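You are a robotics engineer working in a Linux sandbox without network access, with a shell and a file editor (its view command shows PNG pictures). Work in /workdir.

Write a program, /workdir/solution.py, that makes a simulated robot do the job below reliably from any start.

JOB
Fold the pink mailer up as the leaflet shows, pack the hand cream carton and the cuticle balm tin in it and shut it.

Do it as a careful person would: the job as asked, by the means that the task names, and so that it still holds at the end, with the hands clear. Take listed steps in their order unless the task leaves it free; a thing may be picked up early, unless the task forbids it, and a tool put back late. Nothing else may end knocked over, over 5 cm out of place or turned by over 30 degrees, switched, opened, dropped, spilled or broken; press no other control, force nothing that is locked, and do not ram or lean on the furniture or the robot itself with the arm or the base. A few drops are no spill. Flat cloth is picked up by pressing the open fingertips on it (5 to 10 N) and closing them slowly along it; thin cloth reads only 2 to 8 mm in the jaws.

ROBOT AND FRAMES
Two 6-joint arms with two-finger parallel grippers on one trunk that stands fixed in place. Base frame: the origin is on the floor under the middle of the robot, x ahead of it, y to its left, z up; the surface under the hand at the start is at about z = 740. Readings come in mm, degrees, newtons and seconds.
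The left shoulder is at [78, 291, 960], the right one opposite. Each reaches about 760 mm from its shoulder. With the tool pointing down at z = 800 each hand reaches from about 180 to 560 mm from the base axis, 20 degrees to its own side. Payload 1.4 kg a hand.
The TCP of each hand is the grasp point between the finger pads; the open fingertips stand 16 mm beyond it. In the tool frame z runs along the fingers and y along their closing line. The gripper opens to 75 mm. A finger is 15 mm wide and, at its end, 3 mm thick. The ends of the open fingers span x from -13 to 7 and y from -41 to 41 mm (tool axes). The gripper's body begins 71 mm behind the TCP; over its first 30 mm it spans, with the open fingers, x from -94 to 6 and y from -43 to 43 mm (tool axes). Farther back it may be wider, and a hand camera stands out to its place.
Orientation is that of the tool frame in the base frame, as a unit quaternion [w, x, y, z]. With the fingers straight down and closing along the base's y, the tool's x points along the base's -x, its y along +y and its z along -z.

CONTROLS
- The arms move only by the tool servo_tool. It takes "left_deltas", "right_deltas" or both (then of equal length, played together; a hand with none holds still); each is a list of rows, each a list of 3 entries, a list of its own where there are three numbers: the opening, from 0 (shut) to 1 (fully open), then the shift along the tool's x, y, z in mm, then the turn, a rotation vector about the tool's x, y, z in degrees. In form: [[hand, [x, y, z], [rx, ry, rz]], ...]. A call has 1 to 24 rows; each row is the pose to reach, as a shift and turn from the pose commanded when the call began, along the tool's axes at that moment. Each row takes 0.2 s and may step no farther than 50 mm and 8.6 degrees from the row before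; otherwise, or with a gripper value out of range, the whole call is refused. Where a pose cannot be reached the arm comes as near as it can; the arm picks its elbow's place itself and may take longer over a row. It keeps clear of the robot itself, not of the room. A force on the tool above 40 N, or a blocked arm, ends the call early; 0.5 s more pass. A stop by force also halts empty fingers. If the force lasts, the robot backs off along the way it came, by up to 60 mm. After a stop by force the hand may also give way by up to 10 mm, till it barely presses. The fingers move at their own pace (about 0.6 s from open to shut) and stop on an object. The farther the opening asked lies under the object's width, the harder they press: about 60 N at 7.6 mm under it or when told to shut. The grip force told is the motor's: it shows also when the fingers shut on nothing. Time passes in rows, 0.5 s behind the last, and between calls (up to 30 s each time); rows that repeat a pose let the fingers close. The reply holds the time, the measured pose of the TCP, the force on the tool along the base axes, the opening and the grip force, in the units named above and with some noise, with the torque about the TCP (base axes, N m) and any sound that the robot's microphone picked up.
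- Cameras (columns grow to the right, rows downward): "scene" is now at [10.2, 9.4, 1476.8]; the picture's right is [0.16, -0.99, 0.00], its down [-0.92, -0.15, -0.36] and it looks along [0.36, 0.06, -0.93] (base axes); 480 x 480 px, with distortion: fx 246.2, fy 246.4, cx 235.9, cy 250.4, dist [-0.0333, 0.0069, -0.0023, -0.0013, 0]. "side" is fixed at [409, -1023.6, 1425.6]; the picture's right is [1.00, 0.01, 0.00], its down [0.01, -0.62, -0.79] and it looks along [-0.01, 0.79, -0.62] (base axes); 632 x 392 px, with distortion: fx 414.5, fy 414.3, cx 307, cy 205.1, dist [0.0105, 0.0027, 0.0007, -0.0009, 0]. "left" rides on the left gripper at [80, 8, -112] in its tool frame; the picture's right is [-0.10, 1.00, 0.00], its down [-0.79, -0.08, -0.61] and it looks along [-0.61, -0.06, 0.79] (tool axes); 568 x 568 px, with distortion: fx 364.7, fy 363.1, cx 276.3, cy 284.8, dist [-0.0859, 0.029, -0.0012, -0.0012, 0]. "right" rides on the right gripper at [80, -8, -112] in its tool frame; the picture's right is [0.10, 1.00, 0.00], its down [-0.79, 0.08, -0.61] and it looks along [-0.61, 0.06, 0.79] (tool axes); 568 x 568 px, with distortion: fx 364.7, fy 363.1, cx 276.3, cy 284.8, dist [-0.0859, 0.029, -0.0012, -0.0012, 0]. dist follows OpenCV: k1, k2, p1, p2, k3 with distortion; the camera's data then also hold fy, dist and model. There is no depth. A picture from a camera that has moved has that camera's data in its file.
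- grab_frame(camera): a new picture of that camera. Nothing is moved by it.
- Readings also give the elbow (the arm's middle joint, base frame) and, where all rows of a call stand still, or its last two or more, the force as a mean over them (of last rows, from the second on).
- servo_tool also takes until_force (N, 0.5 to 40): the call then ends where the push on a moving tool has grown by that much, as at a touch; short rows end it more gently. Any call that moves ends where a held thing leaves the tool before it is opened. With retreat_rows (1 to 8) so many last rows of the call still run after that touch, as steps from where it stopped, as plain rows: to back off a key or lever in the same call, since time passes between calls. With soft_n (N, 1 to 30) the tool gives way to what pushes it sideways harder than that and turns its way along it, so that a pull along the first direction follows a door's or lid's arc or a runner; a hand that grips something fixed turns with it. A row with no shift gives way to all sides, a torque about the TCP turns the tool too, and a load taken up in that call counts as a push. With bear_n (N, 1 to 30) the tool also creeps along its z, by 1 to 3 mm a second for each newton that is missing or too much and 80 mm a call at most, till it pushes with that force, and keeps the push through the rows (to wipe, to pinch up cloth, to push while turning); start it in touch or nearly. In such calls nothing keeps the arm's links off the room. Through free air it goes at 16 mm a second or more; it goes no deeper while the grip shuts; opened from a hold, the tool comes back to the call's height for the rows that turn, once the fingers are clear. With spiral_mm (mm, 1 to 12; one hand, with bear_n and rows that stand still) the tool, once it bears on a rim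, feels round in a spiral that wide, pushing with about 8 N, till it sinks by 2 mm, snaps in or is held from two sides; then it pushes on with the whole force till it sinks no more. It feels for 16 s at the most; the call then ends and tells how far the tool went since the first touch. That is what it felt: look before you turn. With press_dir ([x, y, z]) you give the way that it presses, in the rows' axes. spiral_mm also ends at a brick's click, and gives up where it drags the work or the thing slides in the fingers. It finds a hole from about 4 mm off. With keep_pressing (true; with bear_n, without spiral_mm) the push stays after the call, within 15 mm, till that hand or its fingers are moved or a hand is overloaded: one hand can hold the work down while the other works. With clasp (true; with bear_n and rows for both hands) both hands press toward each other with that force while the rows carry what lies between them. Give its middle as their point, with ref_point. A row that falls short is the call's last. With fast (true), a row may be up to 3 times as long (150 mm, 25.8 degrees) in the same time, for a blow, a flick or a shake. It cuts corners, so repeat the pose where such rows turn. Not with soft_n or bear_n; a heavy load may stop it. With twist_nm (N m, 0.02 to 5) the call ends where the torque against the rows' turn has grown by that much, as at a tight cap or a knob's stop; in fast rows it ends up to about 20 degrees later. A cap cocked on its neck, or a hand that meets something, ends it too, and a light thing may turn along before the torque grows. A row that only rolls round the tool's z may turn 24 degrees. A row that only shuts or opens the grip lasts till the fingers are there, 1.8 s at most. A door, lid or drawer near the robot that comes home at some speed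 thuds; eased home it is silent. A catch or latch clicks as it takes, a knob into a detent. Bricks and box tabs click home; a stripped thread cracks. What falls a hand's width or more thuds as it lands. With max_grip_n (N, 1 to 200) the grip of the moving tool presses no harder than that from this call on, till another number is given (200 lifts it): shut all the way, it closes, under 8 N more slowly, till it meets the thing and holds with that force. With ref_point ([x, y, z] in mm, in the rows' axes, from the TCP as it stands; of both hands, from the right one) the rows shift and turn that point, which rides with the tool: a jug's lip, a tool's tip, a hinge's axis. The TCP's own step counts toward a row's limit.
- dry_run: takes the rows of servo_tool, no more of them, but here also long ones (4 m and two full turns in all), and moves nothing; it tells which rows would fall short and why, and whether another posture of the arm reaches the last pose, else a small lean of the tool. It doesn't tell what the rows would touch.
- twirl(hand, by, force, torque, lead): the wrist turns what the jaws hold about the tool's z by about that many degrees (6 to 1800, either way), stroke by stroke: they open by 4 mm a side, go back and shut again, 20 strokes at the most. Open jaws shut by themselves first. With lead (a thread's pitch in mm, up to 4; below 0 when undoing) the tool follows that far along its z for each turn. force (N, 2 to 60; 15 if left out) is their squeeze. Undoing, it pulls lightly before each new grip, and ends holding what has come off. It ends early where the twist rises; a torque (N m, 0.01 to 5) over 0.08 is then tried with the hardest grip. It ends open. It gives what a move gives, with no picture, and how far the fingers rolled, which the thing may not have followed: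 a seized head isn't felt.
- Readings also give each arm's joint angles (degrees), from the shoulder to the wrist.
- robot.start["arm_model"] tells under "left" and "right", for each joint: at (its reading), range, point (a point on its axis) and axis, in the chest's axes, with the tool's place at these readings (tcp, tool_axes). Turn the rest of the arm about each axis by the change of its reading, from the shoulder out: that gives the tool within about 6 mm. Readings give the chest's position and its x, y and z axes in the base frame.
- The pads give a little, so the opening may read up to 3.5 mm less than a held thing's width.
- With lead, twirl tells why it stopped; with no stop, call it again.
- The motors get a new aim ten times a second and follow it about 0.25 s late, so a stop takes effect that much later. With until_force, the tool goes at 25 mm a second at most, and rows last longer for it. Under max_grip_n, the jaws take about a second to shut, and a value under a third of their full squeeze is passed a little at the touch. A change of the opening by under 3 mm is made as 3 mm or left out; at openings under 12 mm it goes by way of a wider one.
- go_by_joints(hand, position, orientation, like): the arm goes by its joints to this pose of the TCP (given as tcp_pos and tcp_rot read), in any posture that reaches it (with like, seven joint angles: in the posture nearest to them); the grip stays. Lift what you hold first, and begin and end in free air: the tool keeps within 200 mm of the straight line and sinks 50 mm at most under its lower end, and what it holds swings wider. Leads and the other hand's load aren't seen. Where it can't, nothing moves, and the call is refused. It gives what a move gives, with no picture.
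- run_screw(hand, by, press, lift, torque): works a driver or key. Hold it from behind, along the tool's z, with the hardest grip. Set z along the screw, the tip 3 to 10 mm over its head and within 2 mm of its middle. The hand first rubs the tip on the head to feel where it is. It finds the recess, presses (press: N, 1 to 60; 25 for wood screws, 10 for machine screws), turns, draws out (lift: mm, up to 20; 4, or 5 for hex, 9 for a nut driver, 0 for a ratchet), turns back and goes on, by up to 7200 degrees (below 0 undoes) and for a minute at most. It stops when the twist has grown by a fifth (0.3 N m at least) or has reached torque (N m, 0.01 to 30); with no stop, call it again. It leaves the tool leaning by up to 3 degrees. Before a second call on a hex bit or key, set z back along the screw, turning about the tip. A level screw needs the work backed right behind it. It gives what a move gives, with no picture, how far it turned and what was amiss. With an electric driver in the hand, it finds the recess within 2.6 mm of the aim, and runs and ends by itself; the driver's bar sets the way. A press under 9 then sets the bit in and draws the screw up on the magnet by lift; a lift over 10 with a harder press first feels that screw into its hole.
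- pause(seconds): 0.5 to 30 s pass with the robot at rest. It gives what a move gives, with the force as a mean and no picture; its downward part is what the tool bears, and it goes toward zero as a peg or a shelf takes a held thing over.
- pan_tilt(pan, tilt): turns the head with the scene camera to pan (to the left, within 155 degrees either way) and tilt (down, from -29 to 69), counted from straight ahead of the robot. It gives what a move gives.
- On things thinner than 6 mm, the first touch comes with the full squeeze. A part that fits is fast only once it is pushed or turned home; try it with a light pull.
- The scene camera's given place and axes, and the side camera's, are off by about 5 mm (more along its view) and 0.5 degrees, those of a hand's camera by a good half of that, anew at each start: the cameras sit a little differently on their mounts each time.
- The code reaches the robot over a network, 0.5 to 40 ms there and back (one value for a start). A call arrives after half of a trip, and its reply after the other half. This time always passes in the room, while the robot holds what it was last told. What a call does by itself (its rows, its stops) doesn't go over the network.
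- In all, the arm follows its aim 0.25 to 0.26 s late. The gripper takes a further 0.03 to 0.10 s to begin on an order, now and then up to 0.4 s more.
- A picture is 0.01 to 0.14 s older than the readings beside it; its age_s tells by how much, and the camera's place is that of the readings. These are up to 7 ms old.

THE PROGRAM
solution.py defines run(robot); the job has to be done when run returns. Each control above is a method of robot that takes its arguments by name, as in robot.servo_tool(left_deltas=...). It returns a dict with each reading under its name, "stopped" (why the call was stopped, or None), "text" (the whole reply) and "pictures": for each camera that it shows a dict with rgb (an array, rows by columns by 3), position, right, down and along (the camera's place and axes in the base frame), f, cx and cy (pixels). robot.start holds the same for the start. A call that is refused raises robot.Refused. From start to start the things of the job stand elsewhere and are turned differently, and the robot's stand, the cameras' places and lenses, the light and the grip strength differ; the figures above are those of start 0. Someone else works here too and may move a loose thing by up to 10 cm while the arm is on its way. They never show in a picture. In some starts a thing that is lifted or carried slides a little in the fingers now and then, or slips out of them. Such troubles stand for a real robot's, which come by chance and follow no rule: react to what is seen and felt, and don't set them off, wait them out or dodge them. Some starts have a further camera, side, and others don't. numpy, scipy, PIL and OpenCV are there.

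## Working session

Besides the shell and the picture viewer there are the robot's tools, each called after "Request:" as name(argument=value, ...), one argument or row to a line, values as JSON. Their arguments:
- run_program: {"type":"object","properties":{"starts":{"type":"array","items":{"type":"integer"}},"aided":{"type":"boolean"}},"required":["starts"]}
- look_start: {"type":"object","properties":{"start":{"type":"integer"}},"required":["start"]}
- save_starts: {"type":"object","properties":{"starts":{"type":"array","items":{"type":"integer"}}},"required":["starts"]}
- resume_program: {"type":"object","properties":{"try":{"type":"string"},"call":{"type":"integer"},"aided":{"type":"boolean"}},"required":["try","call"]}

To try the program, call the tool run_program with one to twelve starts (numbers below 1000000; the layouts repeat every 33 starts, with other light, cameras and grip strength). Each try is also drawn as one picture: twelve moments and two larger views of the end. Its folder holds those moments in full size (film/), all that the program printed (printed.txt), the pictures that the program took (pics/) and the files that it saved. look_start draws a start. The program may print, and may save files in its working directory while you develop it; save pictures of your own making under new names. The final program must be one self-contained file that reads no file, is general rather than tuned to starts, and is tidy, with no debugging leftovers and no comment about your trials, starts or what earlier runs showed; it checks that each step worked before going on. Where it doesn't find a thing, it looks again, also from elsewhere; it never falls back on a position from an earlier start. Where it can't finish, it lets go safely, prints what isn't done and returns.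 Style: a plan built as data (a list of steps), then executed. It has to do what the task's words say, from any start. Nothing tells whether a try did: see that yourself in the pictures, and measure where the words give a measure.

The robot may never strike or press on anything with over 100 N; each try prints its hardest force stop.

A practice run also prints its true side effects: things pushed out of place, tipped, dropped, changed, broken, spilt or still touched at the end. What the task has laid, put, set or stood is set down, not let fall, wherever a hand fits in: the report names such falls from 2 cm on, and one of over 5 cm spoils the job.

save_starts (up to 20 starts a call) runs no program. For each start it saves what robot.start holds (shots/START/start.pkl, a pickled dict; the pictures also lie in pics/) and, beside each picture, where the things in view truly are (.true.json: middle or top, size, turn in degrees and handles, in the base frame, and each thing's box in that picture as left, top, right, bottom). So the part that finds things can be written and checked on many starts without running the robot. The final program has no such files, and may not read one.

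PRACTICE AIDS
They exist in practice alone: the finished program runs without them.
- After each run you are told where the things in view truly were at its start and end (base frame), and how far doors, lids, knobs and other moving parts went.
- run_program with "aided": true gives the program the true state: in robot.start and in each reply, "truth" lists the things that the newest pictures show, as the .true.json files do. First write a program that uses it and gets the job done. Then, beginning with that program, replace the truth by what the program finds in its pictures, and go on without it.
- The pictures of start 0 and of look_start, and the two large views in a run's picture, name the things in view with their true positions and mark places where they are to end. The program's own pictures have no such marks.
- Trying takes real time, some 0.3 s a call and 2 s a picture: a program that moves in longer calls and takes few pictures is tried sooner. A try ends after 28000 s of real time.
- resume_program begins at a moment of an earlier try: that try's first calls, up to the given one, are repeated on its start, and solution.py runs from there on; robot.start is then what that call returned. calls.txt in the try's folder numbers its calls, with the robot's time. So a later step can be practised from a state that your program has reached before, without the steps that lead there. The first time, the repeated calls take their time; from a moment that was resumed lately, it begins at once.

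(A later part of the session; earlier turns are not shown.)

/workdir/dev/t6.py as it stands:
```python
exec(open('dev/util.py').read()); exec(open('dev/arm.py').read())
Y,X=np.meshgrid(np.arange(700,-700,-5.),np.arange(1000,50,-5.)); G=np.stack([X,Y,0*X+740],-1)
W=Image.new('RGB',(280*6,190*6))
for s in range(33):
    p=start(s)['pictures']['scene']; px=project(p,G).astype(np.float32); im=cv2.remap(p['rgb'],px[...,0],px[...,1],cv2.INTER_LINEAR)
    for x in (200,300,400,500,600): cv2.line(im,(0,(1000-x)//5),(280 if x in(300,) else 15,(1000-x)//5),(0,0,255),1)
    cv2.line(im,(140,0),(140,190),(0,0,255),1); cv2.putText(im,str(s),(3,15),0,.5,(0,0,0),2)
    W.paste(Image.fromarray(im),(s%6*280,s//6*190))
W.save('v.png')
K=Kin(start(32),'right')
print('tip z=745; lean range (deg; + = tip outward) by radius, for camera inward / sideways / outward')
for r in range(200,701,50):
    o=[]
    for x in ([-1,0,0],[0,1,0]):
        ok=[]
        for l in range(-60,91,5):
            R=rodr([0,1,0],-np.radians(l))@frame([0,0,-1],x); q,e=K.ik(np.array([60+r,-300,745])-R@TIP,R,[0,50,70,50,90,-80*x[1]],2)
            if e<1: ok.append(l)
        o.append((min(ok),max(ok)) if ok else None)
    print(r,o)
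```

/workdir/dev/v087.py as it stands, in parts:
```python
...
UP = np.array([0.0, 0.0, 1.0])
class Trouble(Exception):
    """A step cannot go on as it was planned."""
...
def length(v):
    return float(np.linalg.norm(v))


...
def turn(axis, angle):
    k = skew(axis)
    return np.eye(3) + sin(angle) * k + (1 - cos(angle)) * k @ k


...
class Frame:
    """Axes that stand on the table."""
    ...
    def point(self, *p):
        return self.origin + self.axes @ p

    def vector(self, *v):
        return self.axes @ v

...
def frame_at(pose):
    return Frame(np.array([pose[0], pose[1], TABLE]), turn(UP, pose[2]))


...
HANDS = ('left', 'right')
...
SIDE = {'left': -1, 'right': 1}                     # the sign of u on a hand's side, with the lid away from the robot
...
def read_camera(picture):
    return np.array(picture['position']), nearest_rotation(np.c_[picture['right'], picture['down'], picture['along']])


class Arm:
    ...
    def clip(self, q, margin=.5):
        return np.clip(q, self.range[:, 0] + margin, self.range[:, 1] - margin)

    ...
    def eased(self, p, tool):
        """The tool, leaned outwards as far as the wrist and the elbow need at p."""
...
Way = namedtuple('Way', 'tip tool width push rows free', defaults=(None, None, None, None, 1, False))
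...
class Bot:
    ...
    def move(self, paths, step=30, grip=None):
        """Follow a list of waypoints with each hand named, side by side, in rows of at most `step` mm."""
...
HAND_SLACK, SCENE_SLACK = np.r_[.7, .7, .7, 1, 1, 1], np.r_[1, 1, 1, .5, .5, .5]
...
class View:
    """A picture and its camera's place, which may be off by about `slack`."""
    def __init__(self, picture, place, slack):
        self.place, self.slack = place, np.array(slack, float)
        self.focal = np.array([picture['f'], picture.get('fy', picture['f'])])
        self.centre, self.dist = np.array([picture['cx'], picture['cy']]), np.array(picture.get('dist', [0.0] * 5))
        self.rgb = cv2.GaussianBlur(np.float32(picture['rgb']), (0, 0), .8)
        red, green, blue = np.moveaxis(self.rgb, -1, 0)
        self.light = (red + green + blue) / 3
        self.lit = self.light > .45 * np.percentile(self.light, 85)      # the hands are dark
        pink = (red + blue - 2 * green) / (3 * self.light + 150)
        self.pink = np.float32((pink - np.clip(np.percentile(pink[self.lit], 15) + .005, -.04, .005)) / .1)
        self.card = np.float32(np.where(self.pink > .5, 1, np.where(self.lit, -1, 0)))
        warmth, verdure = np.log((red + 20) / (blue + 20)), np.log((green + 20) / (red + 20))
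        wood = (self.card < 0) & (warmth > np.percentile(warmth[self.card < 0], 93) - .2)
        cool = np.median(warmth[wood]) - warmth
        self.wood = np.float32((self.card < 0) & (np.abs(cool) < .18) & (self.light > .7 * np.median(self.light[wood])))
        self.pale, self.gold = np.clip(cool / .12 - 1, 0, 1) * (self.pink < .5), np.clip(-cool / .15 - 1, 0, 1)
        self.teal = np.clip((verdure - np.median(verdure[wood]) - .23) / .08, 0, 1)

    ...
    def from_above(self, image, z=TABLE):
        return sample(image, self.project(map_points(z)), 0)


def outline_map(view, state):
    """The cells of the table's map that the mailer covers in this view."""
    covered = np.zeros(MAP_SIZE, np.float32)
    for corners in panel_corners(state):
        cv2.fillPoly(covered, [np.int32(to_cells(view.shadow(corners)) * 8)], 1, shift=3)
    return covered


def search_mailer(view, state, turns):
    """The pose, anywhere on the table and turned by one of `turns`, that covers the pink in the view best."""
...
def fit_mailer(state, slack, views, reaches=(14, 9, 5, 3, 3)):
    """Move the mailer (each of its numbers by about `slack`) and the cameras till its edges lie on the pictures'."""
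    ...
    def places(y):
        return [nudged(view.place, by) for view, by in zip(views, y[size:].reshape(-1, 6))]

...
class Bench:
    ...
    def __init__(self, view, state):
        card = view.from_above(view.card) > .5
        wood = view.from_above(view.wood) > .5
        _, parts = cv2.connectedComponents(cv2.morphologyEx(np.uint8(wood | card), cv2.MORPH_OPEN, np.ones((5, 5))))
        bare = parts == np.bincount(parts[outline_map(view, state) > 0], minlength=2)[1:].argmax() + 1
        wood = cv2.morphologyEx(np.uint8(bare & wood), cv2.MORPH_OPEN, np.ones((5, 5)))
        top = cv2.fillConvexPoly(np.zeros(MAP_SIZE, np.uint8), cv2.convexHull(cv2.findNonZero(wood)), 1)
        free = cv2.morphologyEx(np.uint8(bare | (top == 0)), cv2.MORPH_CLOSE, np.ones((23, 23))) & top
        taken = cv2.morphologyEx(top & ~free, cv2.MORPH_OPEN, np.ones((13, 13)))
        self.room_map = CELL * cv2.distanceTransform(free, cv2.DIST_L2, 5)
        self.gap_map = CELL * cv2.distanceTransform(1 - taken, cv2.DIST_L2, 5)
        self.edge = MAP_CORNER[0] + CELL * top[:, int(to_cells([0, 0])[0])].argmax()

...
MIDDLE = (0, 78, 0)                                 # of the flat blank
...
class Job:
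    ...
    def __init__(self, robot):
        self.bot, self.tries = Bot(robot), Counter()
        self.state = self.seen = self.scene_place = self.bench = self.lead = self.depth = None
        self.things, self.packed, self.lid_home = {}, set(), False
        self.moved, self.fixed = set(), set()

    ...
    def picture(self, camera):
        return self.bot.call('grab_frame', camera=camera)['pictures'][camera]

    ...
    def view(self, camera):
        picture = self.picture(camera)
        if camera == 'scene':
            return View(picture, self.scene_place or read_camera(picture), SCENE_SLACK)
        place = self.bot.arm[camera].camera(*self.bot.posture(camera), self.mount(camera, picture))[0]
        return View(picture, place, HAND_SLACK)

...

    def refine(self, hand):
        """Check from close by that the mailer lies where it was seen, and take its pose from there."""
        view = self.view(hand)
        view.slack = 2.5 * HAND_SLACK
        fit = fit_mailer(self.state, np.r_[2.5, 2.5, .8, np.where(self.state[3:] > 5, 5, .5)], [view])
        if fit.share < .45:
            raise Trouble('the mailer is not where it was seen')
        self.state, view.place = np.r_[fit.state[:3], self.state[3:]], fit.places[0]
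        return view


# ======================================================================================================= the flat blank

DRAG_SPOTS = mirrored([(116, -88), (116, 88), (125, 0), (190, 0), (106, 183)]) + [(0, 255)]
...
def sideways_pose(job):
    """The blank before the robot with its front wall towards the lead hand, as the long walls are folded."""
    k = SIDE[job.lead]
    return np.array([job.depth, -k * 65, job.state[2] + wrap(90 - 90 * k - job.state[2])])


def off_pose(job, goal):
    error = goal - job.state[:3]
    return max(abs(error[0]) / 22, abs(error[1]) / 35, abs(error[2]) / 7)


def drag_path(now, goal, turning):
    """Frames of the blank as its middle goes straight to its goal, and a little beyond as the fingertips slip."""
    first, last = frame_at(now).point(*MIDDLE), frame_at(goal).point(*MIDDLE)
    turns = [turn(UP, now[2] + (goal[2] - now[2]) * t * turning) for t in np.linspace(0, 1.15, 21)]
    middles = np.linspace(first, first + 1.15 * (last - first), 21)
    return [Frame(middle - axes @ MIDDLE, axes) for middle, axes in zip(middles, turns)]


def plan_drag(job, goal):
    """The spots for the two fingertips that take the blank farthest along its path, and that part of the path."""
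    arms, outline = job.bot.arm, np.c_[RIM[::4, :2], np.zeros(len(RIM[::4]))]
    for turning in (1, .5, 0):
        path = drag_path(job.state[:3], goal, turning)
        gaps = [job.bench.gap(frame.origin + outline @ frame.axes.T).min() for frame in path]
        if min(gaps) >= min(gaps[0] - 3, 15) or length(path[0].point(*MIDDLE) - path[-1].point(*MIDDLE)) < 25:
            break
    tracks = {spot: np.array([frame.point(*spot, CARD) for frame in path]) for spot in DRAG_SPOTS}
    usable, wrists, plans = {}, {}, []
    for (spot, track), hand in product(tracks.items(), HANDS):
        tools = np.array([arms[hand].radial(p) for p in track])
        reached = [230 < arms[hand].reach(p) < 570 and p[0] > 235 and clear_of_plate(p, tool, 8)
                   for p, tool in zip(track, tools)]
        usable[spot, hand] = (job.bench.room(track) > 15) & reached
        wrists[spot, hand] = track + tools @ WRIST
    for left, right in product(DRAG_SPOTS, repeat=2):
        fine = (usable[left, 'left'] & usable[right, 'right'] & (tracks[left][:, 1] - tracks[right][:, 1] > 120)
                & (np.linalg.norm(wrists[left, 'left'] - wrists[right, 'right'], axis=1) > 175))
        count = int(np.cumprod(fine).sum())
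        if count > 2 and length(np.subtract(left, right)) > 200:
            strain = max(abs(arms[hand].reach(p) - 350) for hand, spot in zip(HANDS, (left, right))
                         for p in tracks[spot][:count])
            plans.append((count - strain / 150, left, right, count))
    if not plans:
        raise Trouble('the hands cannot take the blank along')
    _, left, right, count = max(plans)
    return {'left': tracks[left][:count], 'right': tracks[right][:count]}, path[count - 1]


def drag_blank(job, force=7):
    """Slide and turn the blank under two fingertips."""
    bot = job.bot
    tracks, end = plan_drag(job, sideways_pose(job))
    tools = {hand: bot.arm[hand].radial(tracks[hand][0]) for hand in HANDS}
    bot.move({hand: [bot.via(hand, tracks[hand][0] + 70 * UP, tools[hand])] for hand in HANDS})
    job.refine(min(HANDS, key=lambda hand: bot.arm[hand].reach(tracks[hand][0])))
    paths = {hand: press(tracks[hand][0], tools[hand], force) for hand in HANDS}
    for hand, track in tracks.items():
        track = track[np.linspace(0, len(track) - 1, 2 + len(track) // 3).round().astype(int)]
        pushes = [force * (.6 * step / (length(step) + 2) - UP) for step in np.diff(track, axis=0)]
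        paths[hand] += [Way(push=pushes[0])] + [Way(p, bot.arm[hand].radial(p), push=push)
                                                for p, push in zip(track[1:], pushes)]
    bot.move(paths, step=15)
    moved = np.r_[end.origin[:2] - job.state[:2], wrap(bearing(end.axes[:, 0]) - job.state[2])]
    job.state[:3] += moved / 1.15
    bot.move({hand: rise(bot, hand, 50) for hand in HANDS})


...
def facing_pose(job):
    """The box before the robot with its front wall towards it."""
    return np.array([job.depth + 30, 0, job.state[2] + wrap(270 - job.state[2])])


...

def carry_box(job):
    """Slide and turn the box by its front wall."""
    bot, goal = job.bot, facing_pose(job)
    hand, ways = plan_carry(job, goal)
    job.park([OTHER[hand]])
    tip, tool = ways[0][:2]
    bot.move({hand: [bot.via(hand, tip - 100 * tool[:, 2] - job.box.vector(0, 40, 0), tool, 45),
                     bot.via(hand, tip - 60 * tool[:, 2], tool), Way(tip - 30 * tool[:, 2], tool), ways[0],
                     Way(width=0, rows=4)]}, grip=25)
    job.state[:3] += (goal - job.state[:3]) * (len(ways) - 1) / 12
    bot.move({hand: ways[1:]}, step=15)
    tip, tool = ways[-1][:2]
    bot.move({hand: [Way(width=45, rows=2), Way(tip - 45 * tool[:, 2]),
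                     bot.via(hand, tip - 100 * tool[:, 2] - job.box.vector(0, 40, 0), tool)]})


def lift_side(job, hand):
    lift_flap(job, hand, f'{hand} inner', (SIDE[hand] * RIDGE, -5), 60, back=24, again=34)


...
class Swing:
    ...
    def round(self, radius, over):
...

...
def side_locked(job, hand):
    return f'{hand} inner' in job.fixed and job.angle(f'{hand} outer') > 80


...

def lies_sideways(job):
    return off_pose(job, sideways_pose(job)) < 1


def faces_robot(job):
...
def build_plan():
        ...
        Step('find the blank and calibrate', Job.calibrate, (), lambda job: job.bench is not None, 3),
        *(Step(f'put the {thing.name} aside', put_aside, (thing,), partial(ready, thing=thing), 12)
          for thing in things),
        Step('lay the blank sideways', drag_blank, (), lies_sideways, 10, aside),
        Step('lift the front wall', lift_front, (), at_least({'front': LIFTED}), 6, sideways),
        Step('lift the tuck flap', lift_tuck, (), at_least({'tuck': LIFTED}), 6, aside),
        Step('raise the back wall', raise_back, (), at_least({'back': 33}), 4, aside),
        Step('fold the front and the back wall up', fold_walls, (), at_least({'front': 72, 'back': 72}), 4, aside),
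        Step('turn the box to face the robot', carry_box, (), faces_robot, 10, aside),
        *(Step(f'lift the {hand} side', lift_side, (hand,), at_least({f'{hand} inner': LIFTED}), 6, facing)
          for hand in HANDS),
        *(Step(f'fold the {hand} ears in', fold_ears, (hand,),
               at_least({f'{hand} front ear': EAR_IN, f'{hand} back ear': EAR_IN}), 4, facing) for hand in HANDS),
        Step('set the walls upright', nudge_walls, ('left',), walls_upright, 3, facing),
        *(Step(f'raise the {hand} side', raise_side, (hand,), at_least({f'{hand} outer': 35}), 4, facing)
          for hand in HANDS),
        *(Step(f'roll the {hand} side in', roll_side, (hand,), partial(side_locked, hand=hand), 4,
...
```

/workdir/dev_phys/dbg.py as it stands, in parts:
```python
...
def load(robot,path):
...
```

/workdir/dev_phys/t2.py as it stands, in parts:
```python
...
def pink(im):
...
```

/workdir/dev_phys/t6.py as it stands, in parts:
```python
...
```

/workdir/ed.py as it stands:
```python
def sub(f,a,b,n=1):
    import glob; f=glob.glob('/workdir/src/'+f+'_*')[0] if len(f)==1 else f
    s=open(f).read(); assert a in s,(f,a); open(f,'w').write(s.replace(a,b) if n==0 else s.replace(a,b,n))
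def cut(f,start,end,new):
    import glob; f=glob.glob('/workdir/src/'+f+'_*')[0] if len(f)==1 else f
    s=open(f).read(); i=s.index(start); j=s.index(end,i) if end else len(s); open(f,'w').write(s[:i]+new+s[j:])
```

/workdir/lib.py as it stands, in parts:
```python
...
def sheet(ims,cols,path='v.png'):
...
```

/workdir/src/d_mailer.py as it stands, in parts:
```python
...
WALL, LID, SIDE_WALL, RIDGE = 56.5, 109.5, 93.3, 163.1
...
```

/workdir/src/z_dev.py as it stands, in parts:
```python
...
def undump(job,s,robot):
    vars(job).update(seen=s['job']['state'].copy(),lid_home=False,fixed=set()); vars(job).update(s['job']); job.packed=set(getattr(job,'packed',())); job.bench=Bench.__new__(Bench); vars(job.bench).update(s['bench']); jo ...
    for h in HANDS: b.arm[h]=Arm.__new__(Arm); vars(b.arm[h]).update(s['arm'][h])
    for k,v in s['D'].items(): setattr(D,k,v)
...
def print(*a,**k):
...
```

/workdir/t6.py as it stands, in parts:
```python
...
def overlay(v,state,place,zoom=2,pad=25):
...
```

View /workdir/v.png

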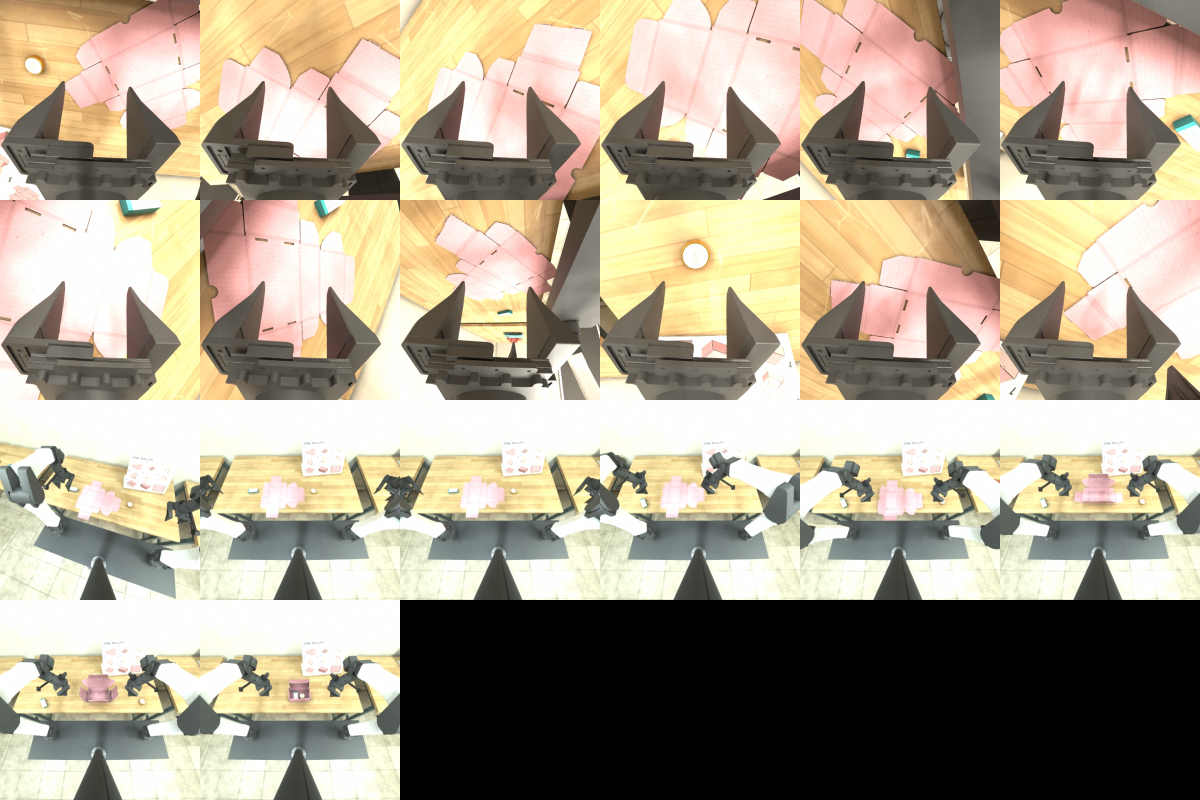

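```bash
cd /workdir && cat > u2.py <<'P'
__name__='m'; exec(open('t6.py').read())
def pic(f):
    p=json.load(open(f[:-3]+'json')); p['rgb']=np.array(Image.open(f).convert('RGB')); return p
def vw(f,slack):
    p=pic(f); v=View(p,read_camera(p),slack); v.picture=p; return v
def test48():
  ims=[]; d='runs/087_start48/pics/'
  for sc,h in (('166_scene','170_right'),('166_scene','165_right'),('151_scene','155_right'),('003_scene','062_right'),('003_scene','060_right')):
    if not os.path.exists(d+sc+'.png'): sc=os.path.basename(sorted(glob.glob(d+'*scene.png'))[1])[:-4]
    s=vw(d+sc+'.png',SCENE_SLACK); flat,_=search_mailer(s,np.r_[420,0,0,np.zeros(16)],range(0,360,6)); st=fit_mailer(flat,np.r_[10,10,4,np.zeros(16)],[s]).state
    v=vw(d+h+'.png',np.full(6,13.)); f=fit_mailer(st,np.zeros(19),[v],np.geomspace(50,3,8)); print(h,st[:3],f.matched,round(f.share,2))
    ims.append(overlay(v,st,f.places[0],1.3)); ims.append(cv2.resize(np.dstack([v.pink*128+64]*3),(390,390)))
  sheet(ims[:6],3)
P
python3 -c "exec(open('u2.py').read()); test48()"
```

```text
170_right [310.3 -18.8 337.6] 28 0.26
165_right [310.3 -18.8 337.6] 147 0.55
155_right [310.4 -18.8 337.6] 23 0.21
062_right [300.   65.2 306.2] 129 0.63
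060_right [300.   65.2 306.2] 109 0.66
```

View /workdir/v.png

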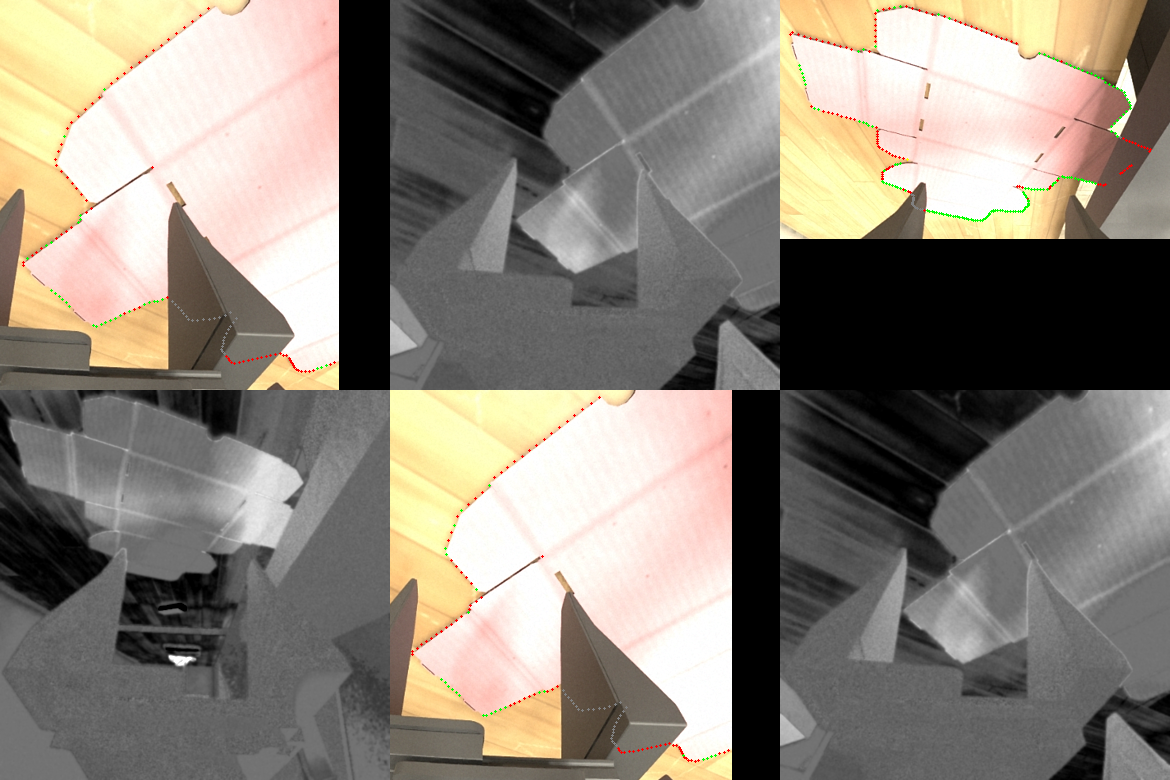

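```bash
cd /workdir && sed -i "s/(s<.5)\*'LOW'/bool(s<.5)*'LOW'/; s/(b.share<.45)\*'BAD'/bool(b.share<.45)*'BAD'/" u3.py && N=0 python3 u3.py 085,088 1.45 look,refine,thing 8; python3 - <<'P'
exec(open('ed.py').read())
sub('e',"""        self.pink = np.float32((pink - np.clip(np.percentile(pink[self.lit], 15) + .005, -.04, .005)) / .1)
        self.card = np.float32(np.where(self.pink > .5, 1, np.where(self.lit, -1, 0)))
""","""        pink = (pink - np.clip(np.percentile(pink[self.lit], 15) + .005, -.04, .005)) / .1
        glare = np.clip((blue - 215) / 30, 0, 1)                         # card may be burnt out to white, wood is not
        self.pink = np.float32(pink + .35 * glare)
        self.card = np.float32(np.where(pink > .5, 1, np.where(self.lit & (glare < .5), -1, 0)))
""")
sub('e',"* (self.pink < .5), np.clip(-cool","* (pink < .5), np.clip(-cool")
sub('f',"""        card = view.from_above(view.card) > .5
""","""        blank = outline_map(view, state) > 0
        card = blank | (view.from_above(view.card) > .5)
""")
sub('f',"parts[outline_map(view, state) > 0]","parts[blank]")
P
python3 -c "exec(open('u2.py').read()); test48()"; python3 u3.py 085,088 1.45 look,refine,thing 8
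```

```text
look 46 pct [54.1 58.9 66.2 78.3 87. ] refused 1 wrong 0
refine 314 pct [32.3 40.4 53.  67.9 88.5] refused 14 wrong 1
thing 99 pct [ 0.  62.4 72.6 89.6 95.8] refused 1 wrong 1
170_right [310.3 -18.8 337.6] 41 0.48
165_right [310.3 -18.8 337.6] 164 0.62
155_right [310.4 -18.8 337.6] 48 0.49
062_right [300.   65.2 306.2] 139 0.68
060_right [300.   65.2 306.2] 119 0.71
look 46 pct [56.8 62.5 69.8 84.2 88.5] refused 0 wrong 0
refine 314 pct [31.7 49.1 57.8 75.5 89.4] refused 5 wrong 1
    085_start36/k0240_refine 0.79  [6]
    085_start44/k0144_refine 0.40 BAD []
    085_start44/k0159_refine 0.32 BAD []
    085_start46/k0135_refine 0.41 BAD []
    088_start30/k0158_refine 0.32 BAD []
    088_start31/k0126_refine 0.36 BAD []
thing 99 pct [ 0.  62.5 72.8 89.7 95.8] refused 1 wrong 1
    085_start41/k0073_thing 0.83  [12]
    085_start42/k0151_thing 0.00 LOW [999]
```

```bash
cd /workdir && python3 - <<'P'
exec(open('u2.py').read())
v=vw('runs/087_start48/pics/170_right.png',np.full(6,13.)); np.set_printoptions(precision=2)
for y,x0 in ((100,290),(180,226)):
    row=v.picture['rgb'][y]; x=x0-40+np.argmax(row[x0-40:x0+60,2]>235); print(row[x-7:x+5].T); print(v.pink[y,x-7:x+5])
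P
```

```text
[[253 253 250 240 234 238 254 255 255 255 255 255]
 [213 214 211 200 196 204 229 246 255 255 255 255]
 [154 155 156 154 160 178 212 236 248 250 251 254]]
[0.14 0.17 0.22 0.31 0.39 0.44 0.44 0.54 0.66 0.69 0.71 0.72]
[[254 254 252 245 242 255 255 255 255 253 254 254]
 [221 213 207 200 201 225 249 254 250 248 250 252]
 [151 145 143 142 153 194 231 243 244 241 242 243]]
[-0.05  0.05  0.14  0.23  0.31  0.33  0.39  0.59  0.67  0.68  0.68  0.67]
```

```bash
cd /workdir && python3 - <<'P'
exec(open('ed.py').read())
sub('e',"""        glare = np.clip((blue - 215) / 30, 0, 1)                         # card may be burnt out to white, wood is not
        self.pink = np.float32(pink + .35 * glare)
""","""        glare = np.clip((blue - 195) / 50, 0, 1) * np.clip((red - 235) / 15, 0, 1)      # card burns out to white
        self.pink = np.float32(pink + .6 * glare)
""")
sub('e',"(glare < .5)","(glare < .7)")
P
python3 -c "exec(open('u2.py').read()); test48()"; python3 u3.py 085,088 1.45 look,refine 8;  python3 u3.py 085,088 1 look,refine 8
```

```text
170_right [310.3 -18.8 337.6] 80 0.74
165_right [310.3 -18.8 337.6] 221 0.84
155_right [310.4 -18.8 337.6] 78 0.72
062_right [300.   65.2 306.2] 141 0.68
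060_right [300.   65.2 306.2] 127 0.77
look 46 pct [66.4 72.8 76.2 86.3 95.1] refused 0 wrong 0
refine 314 pct [32.8 51.6 63.5 79.4 90.6] refused 2 wrong 1
    085_start36/k0240_refine 0.77  [5]
    085_start44/k0144_refine 0.40 BAD []
    085_start44/k0159_refine 0.33 BAD []
look 46 pct [77.1 77.7 83.3 90.9 97.8] refused 0 wrong 0
refine 314 pct [59.9 69.4 74.5 87.1 96.7] refused 0 wrong 0
```

```bash
cd /workdir && sed -n 119,213p src/h_blank.py; sed -n 76,234p src/i_tray.py; (python3 u3.py 085,088 .62 look,refine,thing 8 > dark.txt 2>&1 &)
```

```text
    """Raise a flat flap: one finger stands behind its crease, the other grips its edge, and the hand rolls.
    A flap that is already a little raised is rolled by `again` and held, with the jaws kept from shutting on it."""
    bot, out = job.bot, PANELS[name].outward
    crease = Crease(job.box, at, out)
    tool = crease.leaning(2, back)
    bot.move({hand: [bot.via(hand, crease.point(0, 30, 120), tool, 75), Way(crease.point(0, 30, 50), tool)]})
    job.refine(hand)
    crease = Crease(job.box, at, out)

    def way(behind, z, angle, gap, width, push=None, rows=1):
        tool = crease.leaning(-angle, max(back, (angle - 8) * .3))
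        return Way(crease.point(0, -behind, z) + across(tool, crease.ray(0)) * gap / 2, tool, width, push, rows)

    def rolled(angle, width, push=None, rows=1):
        return way(7, 3, angle, span + 7 * cos(angle), width, push, rows)

    wide = min(75, span + 12.5)
    bot.move({hand: [way(9, 7, -2, wide, wide)]})
    bot.settle(hand)
    bot.move({hand: [way(9, 2, -2, wide, wide), Way(push=-14 * UP)]})
    first = job.angle(name)
    roll, grip, rest = (again, span - 6, 8) if first > 7 else (41, 0, 0)
    job.expect({name: first + 15})
    bot.move({hand: [way(8, 2, -2, span + 8, grip, rows=3), way(7, 2, -2, span + 7, grip, -20 * UP, 2),
                     rolled(10, grip), rolled(.6 * roll, grip), rolled(roll, grip)] + [Way()] * rest}, step=18, grip=18)
    bot.move({hand: [rolled(roll, 75, rows=3), Way(push=NO_PUSH), way(-3, 50, roll / 2, span + 7, 75),
                     Way(crease.point(0, 50, 120), crease.leaning(2, max(back, 8)))]})


def lift_front(job):
    lift_flap(job, job.lead, 'front', (-35 * SIDE[job.lead], -WALL), 62.5)


def lift_tuck(job):
    lift_flap(job, OTHER[job.lead], 'tuck', (-20 * SIDE[job.lead], TUCK), 56)


def raise_back(job, top=76):
    """Pinch the tuck flap and swing the lid up by it, pulling it straight so that only the back wall's crease gives."""
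    bot, lead, hand = job.bot, job.lead, OTHER[job.lead]
    first, flap = job.angle('back'), job.angle('tuck')
    back = Crease(job.box, (0, WALL), (0, 1))
    tool = back.leaning(-42, 8)

    def pinch(angle, tuck, width, force=0, out=0, rows=1):
        state = changed(job.state, {'back': angle, 'lid': job.angle('lid') + 8 * force, 'tuck': tuck})
        frame = panel_frames(state)['tuck']
        tip = frame.point(-25 * SIDE[lead], TUCK + 36, CARD / 2 + max(0, width / 2 - 9)) + out * back.ray(angle)
        return Way(tip, back.leaning(90 - max(36, angle + tuck), 20), width,
                   force * (2 * back.ray(angle) + 1.5 * back.ray(angle + 90)), rows)

    start = pinch(first, flap, 38, out=50)
    bot.move({lead: [bot.via(lead, back.point(0, -75, 100), tool)],
              hand: [bot.via(hand, start.tip + 70 * UP, start.tool)]})
    job.refine(lead)
    back = Crease(job.box, (0, WALL), (0, 1))
    bot.move({lead: press(back.point(10, -35, CARD), tool, 14), hand: [pinch(first, flap, 38, out=45)]})
    bot.settle(hand)
    bot.move({hand: [pinch(first, flap, 38, rows=4), pinch(first, max(flap, 34), 0, rows=5)]}, grip=25)
    job.expect({'back': 42})
    bot.move({hand: [pinch(angle, 30 - angle / 5, 0, 1) for angle in np.linspace(first + 6, top, 8)]}, step=25)
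    bot.wait(7)
    bot.move({hand: [pinch(angle, 30 - angle / 5, 0, .3) for angle in np.linspace(top, 48, 3)]
              + [pinch(44, 25, 36, rows=3), pinch(44, 25, 36, out=45)]}, step=25)
    bot.move({lead: let_up(bot, lead, 70)})


def fold_walls(job, over=144):
    """Fold the front and the back wall well past upright and hold them there, as the card springs back."""
    bot, lead, other = job.bot, job.lead, OTHER[job.lead]
    front = Crease(job.box, (0, -WALL), (0, -1))
    tool, high = front.leaning(-10, 10), np.vstack(panel_corners(job.state))[:, 2].max() - TABLE + 40
    bot.move({lead: [bot.via(lead, front.point(0, 150, 120), front.leaning(35, 5))],
              other: [bot.via(other, front.point(*at, high), tool) for at in ((25, -270), (0, -85))]})
    job.refine(lead)
    front, back = Crease(job.box, (0, -WALL), (0, -1)), Crease(job.box, (0, WALL), (0, 1))
    first = job.angle('front') - 10
    start = front.under(first, 48, tool=front.leaning(52, 5))
    bot.move({lead: [start._replace(tip=start.tip + 45 * front.ray(0))],
              other: press(front.point(-5, -80, CARD), tool, 12)})
    bot.settle(lead)
    job.expect({'front': 83})
    bot.move({lead: [start] + [front.under(a, 48 - max(0, a - 90) / 9, 3 + a / 60, front.leaning(50 + a / 8, 5))
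                               for a in np.linspace(first + 15, over, 7)] + [Way(push=-10 * UP)]}, step=20)
    first = job.angle('back') - 12
    start = back.under(first, 46, tool=back.leaning(58, 3))
    bot.move({other: let_up(bot, other, 40) + [bot.via(other, front.point(0, -85, high), tool),
                                               bot.via(other, back.point(0, 190, high), back.leaning(30, 3)),
                                               Way(back.point(0, 190, 60), start.tool), Way(back.point(0, 110, 30))]})
    job.expect({'back': 80})
    bot.move({other: [start] + [back.under(a, 46, 2 + a / 30, back.leaning(58 - max(0, a - 60) / 6, 5))
                                for a in np.linspace(first + 15, over, 6)] + [back.under(over, 46, 10)]}, step=20)
    bot.wait(9)
    bot.move({hand: [crease.under(a, 46) for a in np.linspace(130, 62, 4)] + [Way(crease.point(0, 110, 70))]
              for hand, crease in ((lead, front), (other, back))}, step=20)


class Swing:
    """An ear or a wing as it turns about a point of its crease."""

    def __init__(self, job, hand, name, at, leans):
        panel = panel_frames(job.state)[PANELS[name].parent]
        self.arm, self.box, self.k, self.leans = job.bot.arm[hand], job.box, SIDE[hand], np.transpose(leans)
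        self.hinge = panel.point(*at, CARD / 2)
        self.out, self.inside = panel.vector(self.k, 0, 0), panel.vector(0, 0, 1)

    def ray(self, angle):
        return self.out * cos(angle) + self.inside * sin(angle)

    def behind(self, angle, radius, push=0, up=0):
        """The shut fingertips behind the flap when it stands at that angle."""
        tip = self.hinge + radius * self.ray(angle) - 5 * self.ray(angle + 90) + up * UP
        tip[2] = max(tip[2], TABLE + 14.5)
        lean, swing = (np.interp(angle, self.leans[0], column) for column in self.leans[1:])
        return Way(tip, self.arm.eased(tip, slanting(self.box, self.k, lean, swing)), 0, push * self.ray(angle + 90))

    def round(self, radius, over):
        return [self.behind(angle, radius, 1.25 + angle / 85) for angle in np.linspace(25, over, 7)]

    def back(self, radius, over):
        return [self.behind(angle, radius) for angle in np.linspace(over - 25, 80, 3)] + [self.behind(55, radius + 12)]


def fold_ears(job, hand):
    """Fold one side's ears in, well past square, and hold them there."""
    bot, k = job.bot, SIDE[hand]
    hold_floor(job, OTHER[hand])
    for wall, v, over in (('front', -WALL - 17, 133), ('back', WALL + 17, 138)):
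        name = f'{hand} {wall} ear'
        if job.angle(name) < EAR_IN:
            ear = Swing(job, hand, name, (k * 90, v), EAR_LEAN[wall])
            bot.move({hand: [ear.behind(-10, 90, up=90)._replace(free=True), ear.behind(-15, 80), ear.behind(-15, 42)]})
            job.expect({name: 88, wall: 68})
            bot.move({hand: [ear.behind(0, 38, 1)] + ear.round(38, over)}, step=20)
            bot.wait(8)
            bot.move({hand: ear.back(38, over) + [ear.behind(35, 70, up=60)]}, step=20)
    bot.move({hand: [job.lookout(hand)]})
    let_go(job, OTHER[hand])


def nudge_walls(job, hand):
    """Push the front and the back wall upright again, as folding the ears has leaned them out."""
    bot, k = job.bot, SIDE[hand]
    hold_floor(job, OTHER[hand])
    box = job.box
    job.expect({'front': 84, 'back': 82})
    bot.move({hand: [bot.via(hand, box.point(k * 150, -110, 110), box.tool([-k * .55, .36, -1], [0, -1, 0]), 0),
                     Way(box.point(k * 65, -115, 60)), Way(box.point(k * 65, -100, 48)),
                     Way(box.point(k * 65, -72, 50), push=box.vector(0, 2, 0), rows=4), Way(rows=2),
                     Way(box.point(k * 65, -95, 50), push=NO_PUSH), Way(box.point(k * 170, -100, 110)),
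                     Way(box.point(k * 190, 30, 70), slanting(box, k, 66, 6)),
                     Way(box.point(k * 170, 105, 50)), Way(box.point(k * 75, 105, 38)),
                     Way(box.point(k * 75, 64, 38), push=box.vector(0, -2, 0), rows=5), Way(rows=2),
                     Way(box.point(k * 75, 85, 38), push=NO_PUSH), Way(box.point(k * 170, 85, 50)),
                     Way(box.point(k * 220, 0, 90)), job.lookout(hand)]}, step=25)
    let_go(job, OTHER[hand])


def inner_bend(job, hand):
    """The angle between a side's outer and inner wall, which two creases share."""
    return job.angle(f'{hand} top') + job.angle(f'{hand} inner')


def raise_side(job, hand, top=91):
    """Pinch the inner wall and swing the outer wall up by it, against the ears."""
    bot, k, outer, inner = job.bot, SIDE[hand], f'{hand} outer', f'{hand} inner'
    hold_floor(job, OTHER[hand])
    side, first, bend = Crease(job.box, (k * SIDE_WALL, 0), (k, 0)), job.angle(outer), inner_bend(job, hand)

    def pinch(angle, bend, width, force=0, out=0, rows=1):
        slope = angle + bend
        tip = (side.point(18, 0, CARD / 2) + 70 * side.ray(angle) + (38 + out) * side.ray(slope)
               + max(0, width / 2 - 9) * (slope < 50) * side.ray(slope + 90))
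        return Way(tip, side.leaning(90 - max(36, slope), 28), width,
                   force * (1.5 * side.ray(angle) + 2 * side.ray(angle + 90)), rows)

    start = pinch(first, bend, 38, out=50)
    bot.move({hand: [bot.via(hand, start.tip + 60 * UP, start.tool, 38), start]})
    bot.settle(hand)
    bot.move({hand: [pinch(first, bend, 38, rows=4), pinch(first, max(bend, 34 - first), 0, rows=5)]}, grip=25)
    job.expect({outer: 55, inner: 25})
    bot.move({hand: [pinch(first + (top - first) * t, bend + (5 - bend) * t ** .7, 0, 1)
                     for t in np.linspace(0, 1, 9)[1:]]}, step=25)
    bot.wait(7)
    bot.move({hand: [pinch(angle, 15, 0, .3) for angle in (80, 65)]
              + [pinch(57, 22, 36, rows=3), pinch(57, 22, 36, out=45), job.lookout(hand)]}, step=25)
    let_go(job, OTHER[hand])


def roll_side(job, hand):
    """Roll an inner wall over the ears and down, and press it till its tabs click into the floor."""
    bot, clicks = job.bot, job.bot.clicks
    try:
        side = roll_over(job, hand)
        seat_tabs(bot, hand, side, clicks)
    finally:
        if bot.clicks > clicks:
            job.fix({f'{hand} top': 86, f'{hand} inner': 94, f'{hand} front ear': 90, f'{hand} back ear': 90})
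    bot.move({hand: [Way(push=NO_PUSH), Way(width=45, rows=3), Way(side.point(40, 0, 100)), job.lookout(hand)]})


def side_locked(job, hand):
    return f'{hand} inner' in job.fixed and job.angle(f'{hand} outer') > 80


def roll_over(job, hand):
    """Push an inner wall over and down with one finger, till the fingers straddle the double wall."""
    bot, k = job.bot, SIDE[hand]
    hold_floor(job, OTHER[hand])
    side = Crease(job.box, (k * SIDE_WALL, 36), (k, 0))
    first, bend = job.angle(f'{hand} outer'), inner_bend(job, hand)
    upright = 92 + max(bend + 5, 48)

    def on_inner(outer, inner, push, off=4):
        """The inner fingertip on the inner wall, with the two walls at these angles to the table."""
        tool, inward = side.leaning(np.interp(inner, [90, 135, 172, 250], [30, 20, 8, 1]), 51), side.ray(inner + 90)
        tip = side.point(0, 0, CARD / 2) + 66 * side.ray(outer) + 46 * side.ray(inner) - off * inward
        width = 62 if inner < 180 else 7 - 50 * cos(inner)
        return Way(tip + across(tool, side.ray(0)) * width / 2, tool, width, push * inward)

    def on_outer(outer, push, off=0):
        """The outer fingertip on the outer wall, with the other finger above the inner wall."""
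        way, tool = side.under(outer, 52, push), side.leaning(max(10, 98 - outer), 51)
        return Way(way.tip + off * side.ray(0) - across(tool, side.ray(0)) * 34, tool, 68, way.push)

    if bend < 70:
        approach = [on_inner(first, first + bend, 0, off) for off in (55, 25)]
        rising = [on_inner(first + (92 - first) * t, first + bend + (upright - first - bend) * t, 1 + 2 * t)
                  for t in (0, .3, .6, 1)]
    else:
        approach = [on_outer(first, 0, off) for off in (45, 20)]
        rising, upright = [on_outer(first + (92 - first) * t, 3 * t) for t in (0, .3, .6, 1)], min(upright - 10, 200)
    bot.move({hand: [bot.via(hand, approach[0].tip + 45 * UP, *approach[0][1:3]), approach[0],
                     approach[1]._replace(rows=2)]})
    bot.settle(hand)
    job.expect({f'{hand} outer': 90, f'{hand} top': 84, f'{hand} inner': 96})
    over = [on_inner(92, inner, 3) for inner in (155, 172, 190, 208) if inner > upright + 5]
    bot.move({hand: rising + over}, step=15)
    bot.move({hand: [on_inner(92, inner, 2)._replace(rows=2) for inner in (225, 240)]
              + [Way(side.point(0, -7, 25), width=18, push=NO_PUSH, rows=4)]}, grip=20)
    let_go(job, OTHER[hand])
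    return side


def seat_tabs(bot, hand, side, clicks):
    """Bear on the double wall's ridge with the palm, and squeeze it by turns till the tabs click home."""
    tool = side.leaning(0, 52)
    palm = np.r_[-25 * UP, np.cross(tool @ [.006, 0, -.087], -25 * UP)]
    bot.move({hand: [Way(side.point(0, -4.5, 23), tool, 13, rows=4)]}, grip=25)
    for width in [13] + 8 * [0, 13]:
        with suppress(Trouble):
            bot.move({hand: [Way(side.point(0, -4, 18), tool, width, palm), Way(rows=6)]}, grip=45)
        if bot.clicks > clicks + 1 and width:
            break
```

```bash
cd /workdir && cat dark.txt; python3 - <<'P'
exec(open('ed.py').read())
# drags
cut('h','def drag_path','def plan_drag','''def drag_path(now, goal, turning):
    """Frames of the blank as its middle goes straight to its goal, and beyond it as the hands give and slip."""
    first, last, by = frame_at(now).point(*MIDDLE), frame_at(goal).point(*MIDDLE), (goal[2] - now[2]) * turning
    parts = np.linspace(0, 1.12 + 20 / (length(last - first) + 2.3 * abs(by) + 15), 21)
    turns = [turn(UP, now[2] + by * t) for t in parts]
    return [Frame(first + t * (last - first) - axes @ MIDDLE, axes) for t, axes in zip(parts, turns)]


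''')
sub('h',"(length(step) + 2)","(length(step) + 1)")
sub('h',"moved / 1.15","moved / 1.25")
sub('y','''def lies_sideways(job):
    return off_pose(job, sideways_pose(job)) < 1
''','''def lies_sideways(job):
    """Whether the blank is in its place for the long walls, or near it once it has been dragged several times."""
    return off_pose(job, sideways_pose(job)) < np.interp(job.tries['lay the blank sideways'], [3, 8], [1, 1.7])
''')
# refine
cut('g','    def refine',None,'''    def refine(self, hand):
        """Check from close by that the mailer lies where it was seen, and take its pose from there. Where a whole
        look has borne out a pose that a close view failed to show, that pose stands."""
        view = self.view(hand)
        view.slack = 2.5 * HAND_SLACK
        fit = fit_mailer(self.state, np.r_[2.5, 2.5, .8, np.where(self.state[3:] > 5, 5, .5)], [view])
        if fit.share > .45:
            self.state, view.place = np.r_[fit.state[:3], self.state[3:]], fit.places[0]
        elif self.doubted is None or length(self.doubted - self.state[:2]) > 5:
            self.doubted = self.state[:2].copy()
            raise Trouble('the mailer is not where it was seen')
        return view
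''')
sub('g',"self.lead = self.depth = None","self.lead = self.depth = self.doubted = None")
sub('i','''def carry_box(job):
    """Slide and turn the box by its front wall."""''','''def place_box(job):
    (shift_tray if all(side_locked(job, hand) for hand in HANDS) else carry_box)(job)


def carry_box(job):
    """Slide and turn the box by its front wall."""''')
sub('i','''def lift_side(job''','''def shift_tray(job):
    """Clamp the finished tray by its side walls between the hands' fingertips, and slide it."""
    bot, goal = job.bot, facing_pose(job)

    def beside(hand, pose, off, z=38, force=0, rows=1):
        box, k = frame_at(pose), SIDE[hand]
        tip = box.point(k * (SIDE_WALL + off), 0, z)
        tool = bot.arm[hand].eased(tip, box.tool([-.7 * k, .3, -1], [0, -1, 0]))
        return Way(tip, tool, 0, box.vector(-k * force, 0, 0), rows)

    bot.move({hand: [beside(hand, job.state, 55, 130)._replace(width=75, free=True)] for hand in HANDS})
    job.refine('left')
    now = job.state[:3].copy()
    bot.move({hand: [beside(hand, now, 50, 110, rows=3), beside(hand, now, 25), beside(hand, now, 4, rows=3),
                     beside(hand, now, 4, force=6, rows=3)] for hand in HANDS})
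    job.state[:3] = goal
    bot.move({hand: [beside(hand, pose, 4, force=6) for pose in np.linspace(now, goal, 5)] + [Way(rows=2)]
              + [beside(hand, goal, 4, rows=2), beside(hand, goal, 30, rows=2), beside(hand, goal, 60, 130)]
              for hand in HANDS}, step=15)


def lift_side(job''')
sub('y',"robot', carry_box,","robot', place_box,")
sub('z',"lid_home=False,fixed=set())","lid_home=False,fixed=set(),doubted=None)")
P
cat fk.py | cut -c1-220 | head -60
```

```text
# kinematic stand-in robot + clearance report.  exec after lib.py
def parts(A,q,w):
    p,Q,P,X=A.true_chain(q)[:4]; t=p+Q@[0,0,16]; L={}; fin=[];bar=[]; line=np.linspace
    for s in (1,-1):
        for z in (25,35,45,55,62): fin+=list(line([6,s*(w/2+3+.36*z),-z],[-10-.73*z,s*(w/2+3+.25*z),-z],9))
        bar+=list(line([6,s*(w/2+25),-67],[-94,s*(w/2+25),-67],10))+list(line([-94,s*(w/2+25),-67],[-94,s*w/2,-67],3))
    rail=[v for z in (-87,-105) for y in (-43,43) for v in line([6,y,z],[-94,y,z],10)]+[v for z in (-87,-105) for x in (6,-94) for v in line([x,-43,z],[x,43,z],9)]
    for n,pts,r in (('finger',fin,0),('bar',bar,2),('rail',rail,0),('cyl',[[-44,0,-z] for z in (130,160,190)],32),('cam',[[80,0,-128]],20),('stalk',line([0,0,-128],[60,0,-128],5),6)): L[n]=(t+np.array(pts,float)@Q.T,r)
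    L['housing']=(P[4]-np.outer([10,35],X[4]),32); L['forearm']=(line(P[3],P[2],8),38); return L
class Fake:
    class Refused(Exception): pass
    def __init__(s,k):
        s.start=st=start(k); s.K={h:Arm(st,h) for h in HANDS}; s.r=dict(st); s.r.update(text='t:',stopped=None); s.t=0; s.n=0; s.found={}; s.state=lambda:None; s.tag=''; s.moving=lambda:()
        s.q={h:np.array(st[h+'_joint angles'])[JOINTS] for h in HANDS}; s.c={h:read_pose(st,h) for h in HANDS}; s.w={h:75 for h in HANDS}; s.low=999
    def out(s):
        s.n+=1
        for h in HANDS:
            p,Q=s.c[h]; j=np.zeros(7); j[JOINTS]=s.q[h]; s.r.update({h+'_tcp_pos':list(p),h+'_tcp_rot':list(np.roll(Rotation.from_matrix(Q).as_quat(),1)),h+'_joint angles':list(j),h+'_gripper_width':s.w[h],'t':s.t})
        return dict(s.r)
    def note(s,*k,d=0):
        k=(s.tag,)+k; x=s.state(); at=[] if x is None else [frame_at(x).local(p+Q@TIP).round().astype(int).tolist() for h,(p,Q) in s.c.items() if k[1] in('##',h[0])]
        s.found[k]=min(s.found.get(k,(999,)),(d,str(at).replace(' ','')[1:-1]))
    def check(s,moved):
        d=length(np.subtract(*[p+Q@[-44,0,-144] for p,Q in s.c.values()]))
        if d<152: s.note('##','wrists',d=d)
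        P={h:parts(s.K[h],s.q[h],s.w[h]) for h in HANDS}
        for a,(p,r) in P['left'].items():
            for b,(p2,r2) in P['right'].items():
                d=np.linalg.norm(p[:,None]-p2,axis=2).min()-r-r2
                if d<(40 if 'forearm' in (a,b) else 10): s.note('##',a+'/'+b,d=d)
        x=s.state()
        for h in moved:
            p,Q=s.c[h]; s.low=min(s.low,(p+Q@TIP)[2]-TABLE)
            if not clear_of_plate(p+Q@TIP,Q): s.note('##',h[0]+' plate')
            for part,(pts,r) in P[h].items():
                if pts[:,2].min()-r<742: s.note(h[0],part+'/table',d=pts[:,2].min()-r-740)
                for name,f in (panel_frames(x).items() if x is not None else []):
                    if list(PANELS).index(name) in s.moving(): continue
                    l=f.local(pts); poly=np.float32(PANELS[name].outline)
                    for a in l[np.abs(l[:,2]-1.5)<r+8]:
                        d=np.hypot(max(0,-cv2.pointPolygonTest(poly,(float(a[0]),float(a[1])),True)),a[2]-1.5)-r-1.5
                        if d<(0 if part=='finger' else 4): s.note(h[0],part+'/'+''.join(w[0] for w in name.split()).upper() if ' ' in name else part+'/'+name,d=d)
    def servo_tool(s,**k):
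        s.r.pop('pictures',None)
        c0=dict(s.c); hs=[h for h in HANDS if h+'_deltas' in k]; n=len(k[hs[0]+'_deltas']); assert n<=24; s.t+=.2*n+.5
        for i in range(n):
            for h in hs:
                g,d,r=k[h+'_deltas'][i]; p,Q=c0[h]; new=(p+Q@d,Q@from_rotvec(np.radians(r)))
                if length(new[0]-s.c[h][0])>50 or angle_between(s.c[h][1],new[1])>8.6: s.note('##','step')
                s.c[h]=new; s.q[h]=s.K[h].inverse(*new,s.q[h])[0]; s.w[h]=g*75
            s.check(hs)
        return s.out()
    def pause(s,seconds): s.t+=seconds; return s.out()
    def __getattr__(s,n): return lambda **k:s.out()
    def report(s,only=''):
        for c in dict.fromkeys(k[:2] for k in s.found):
            if only in c[1]: print('  ~~',*c,*[f'{k[2]} {d[0]:.0f}{d[1]}' for k,d in s.found.items() if k[:2]==c])
        s.found={}
```

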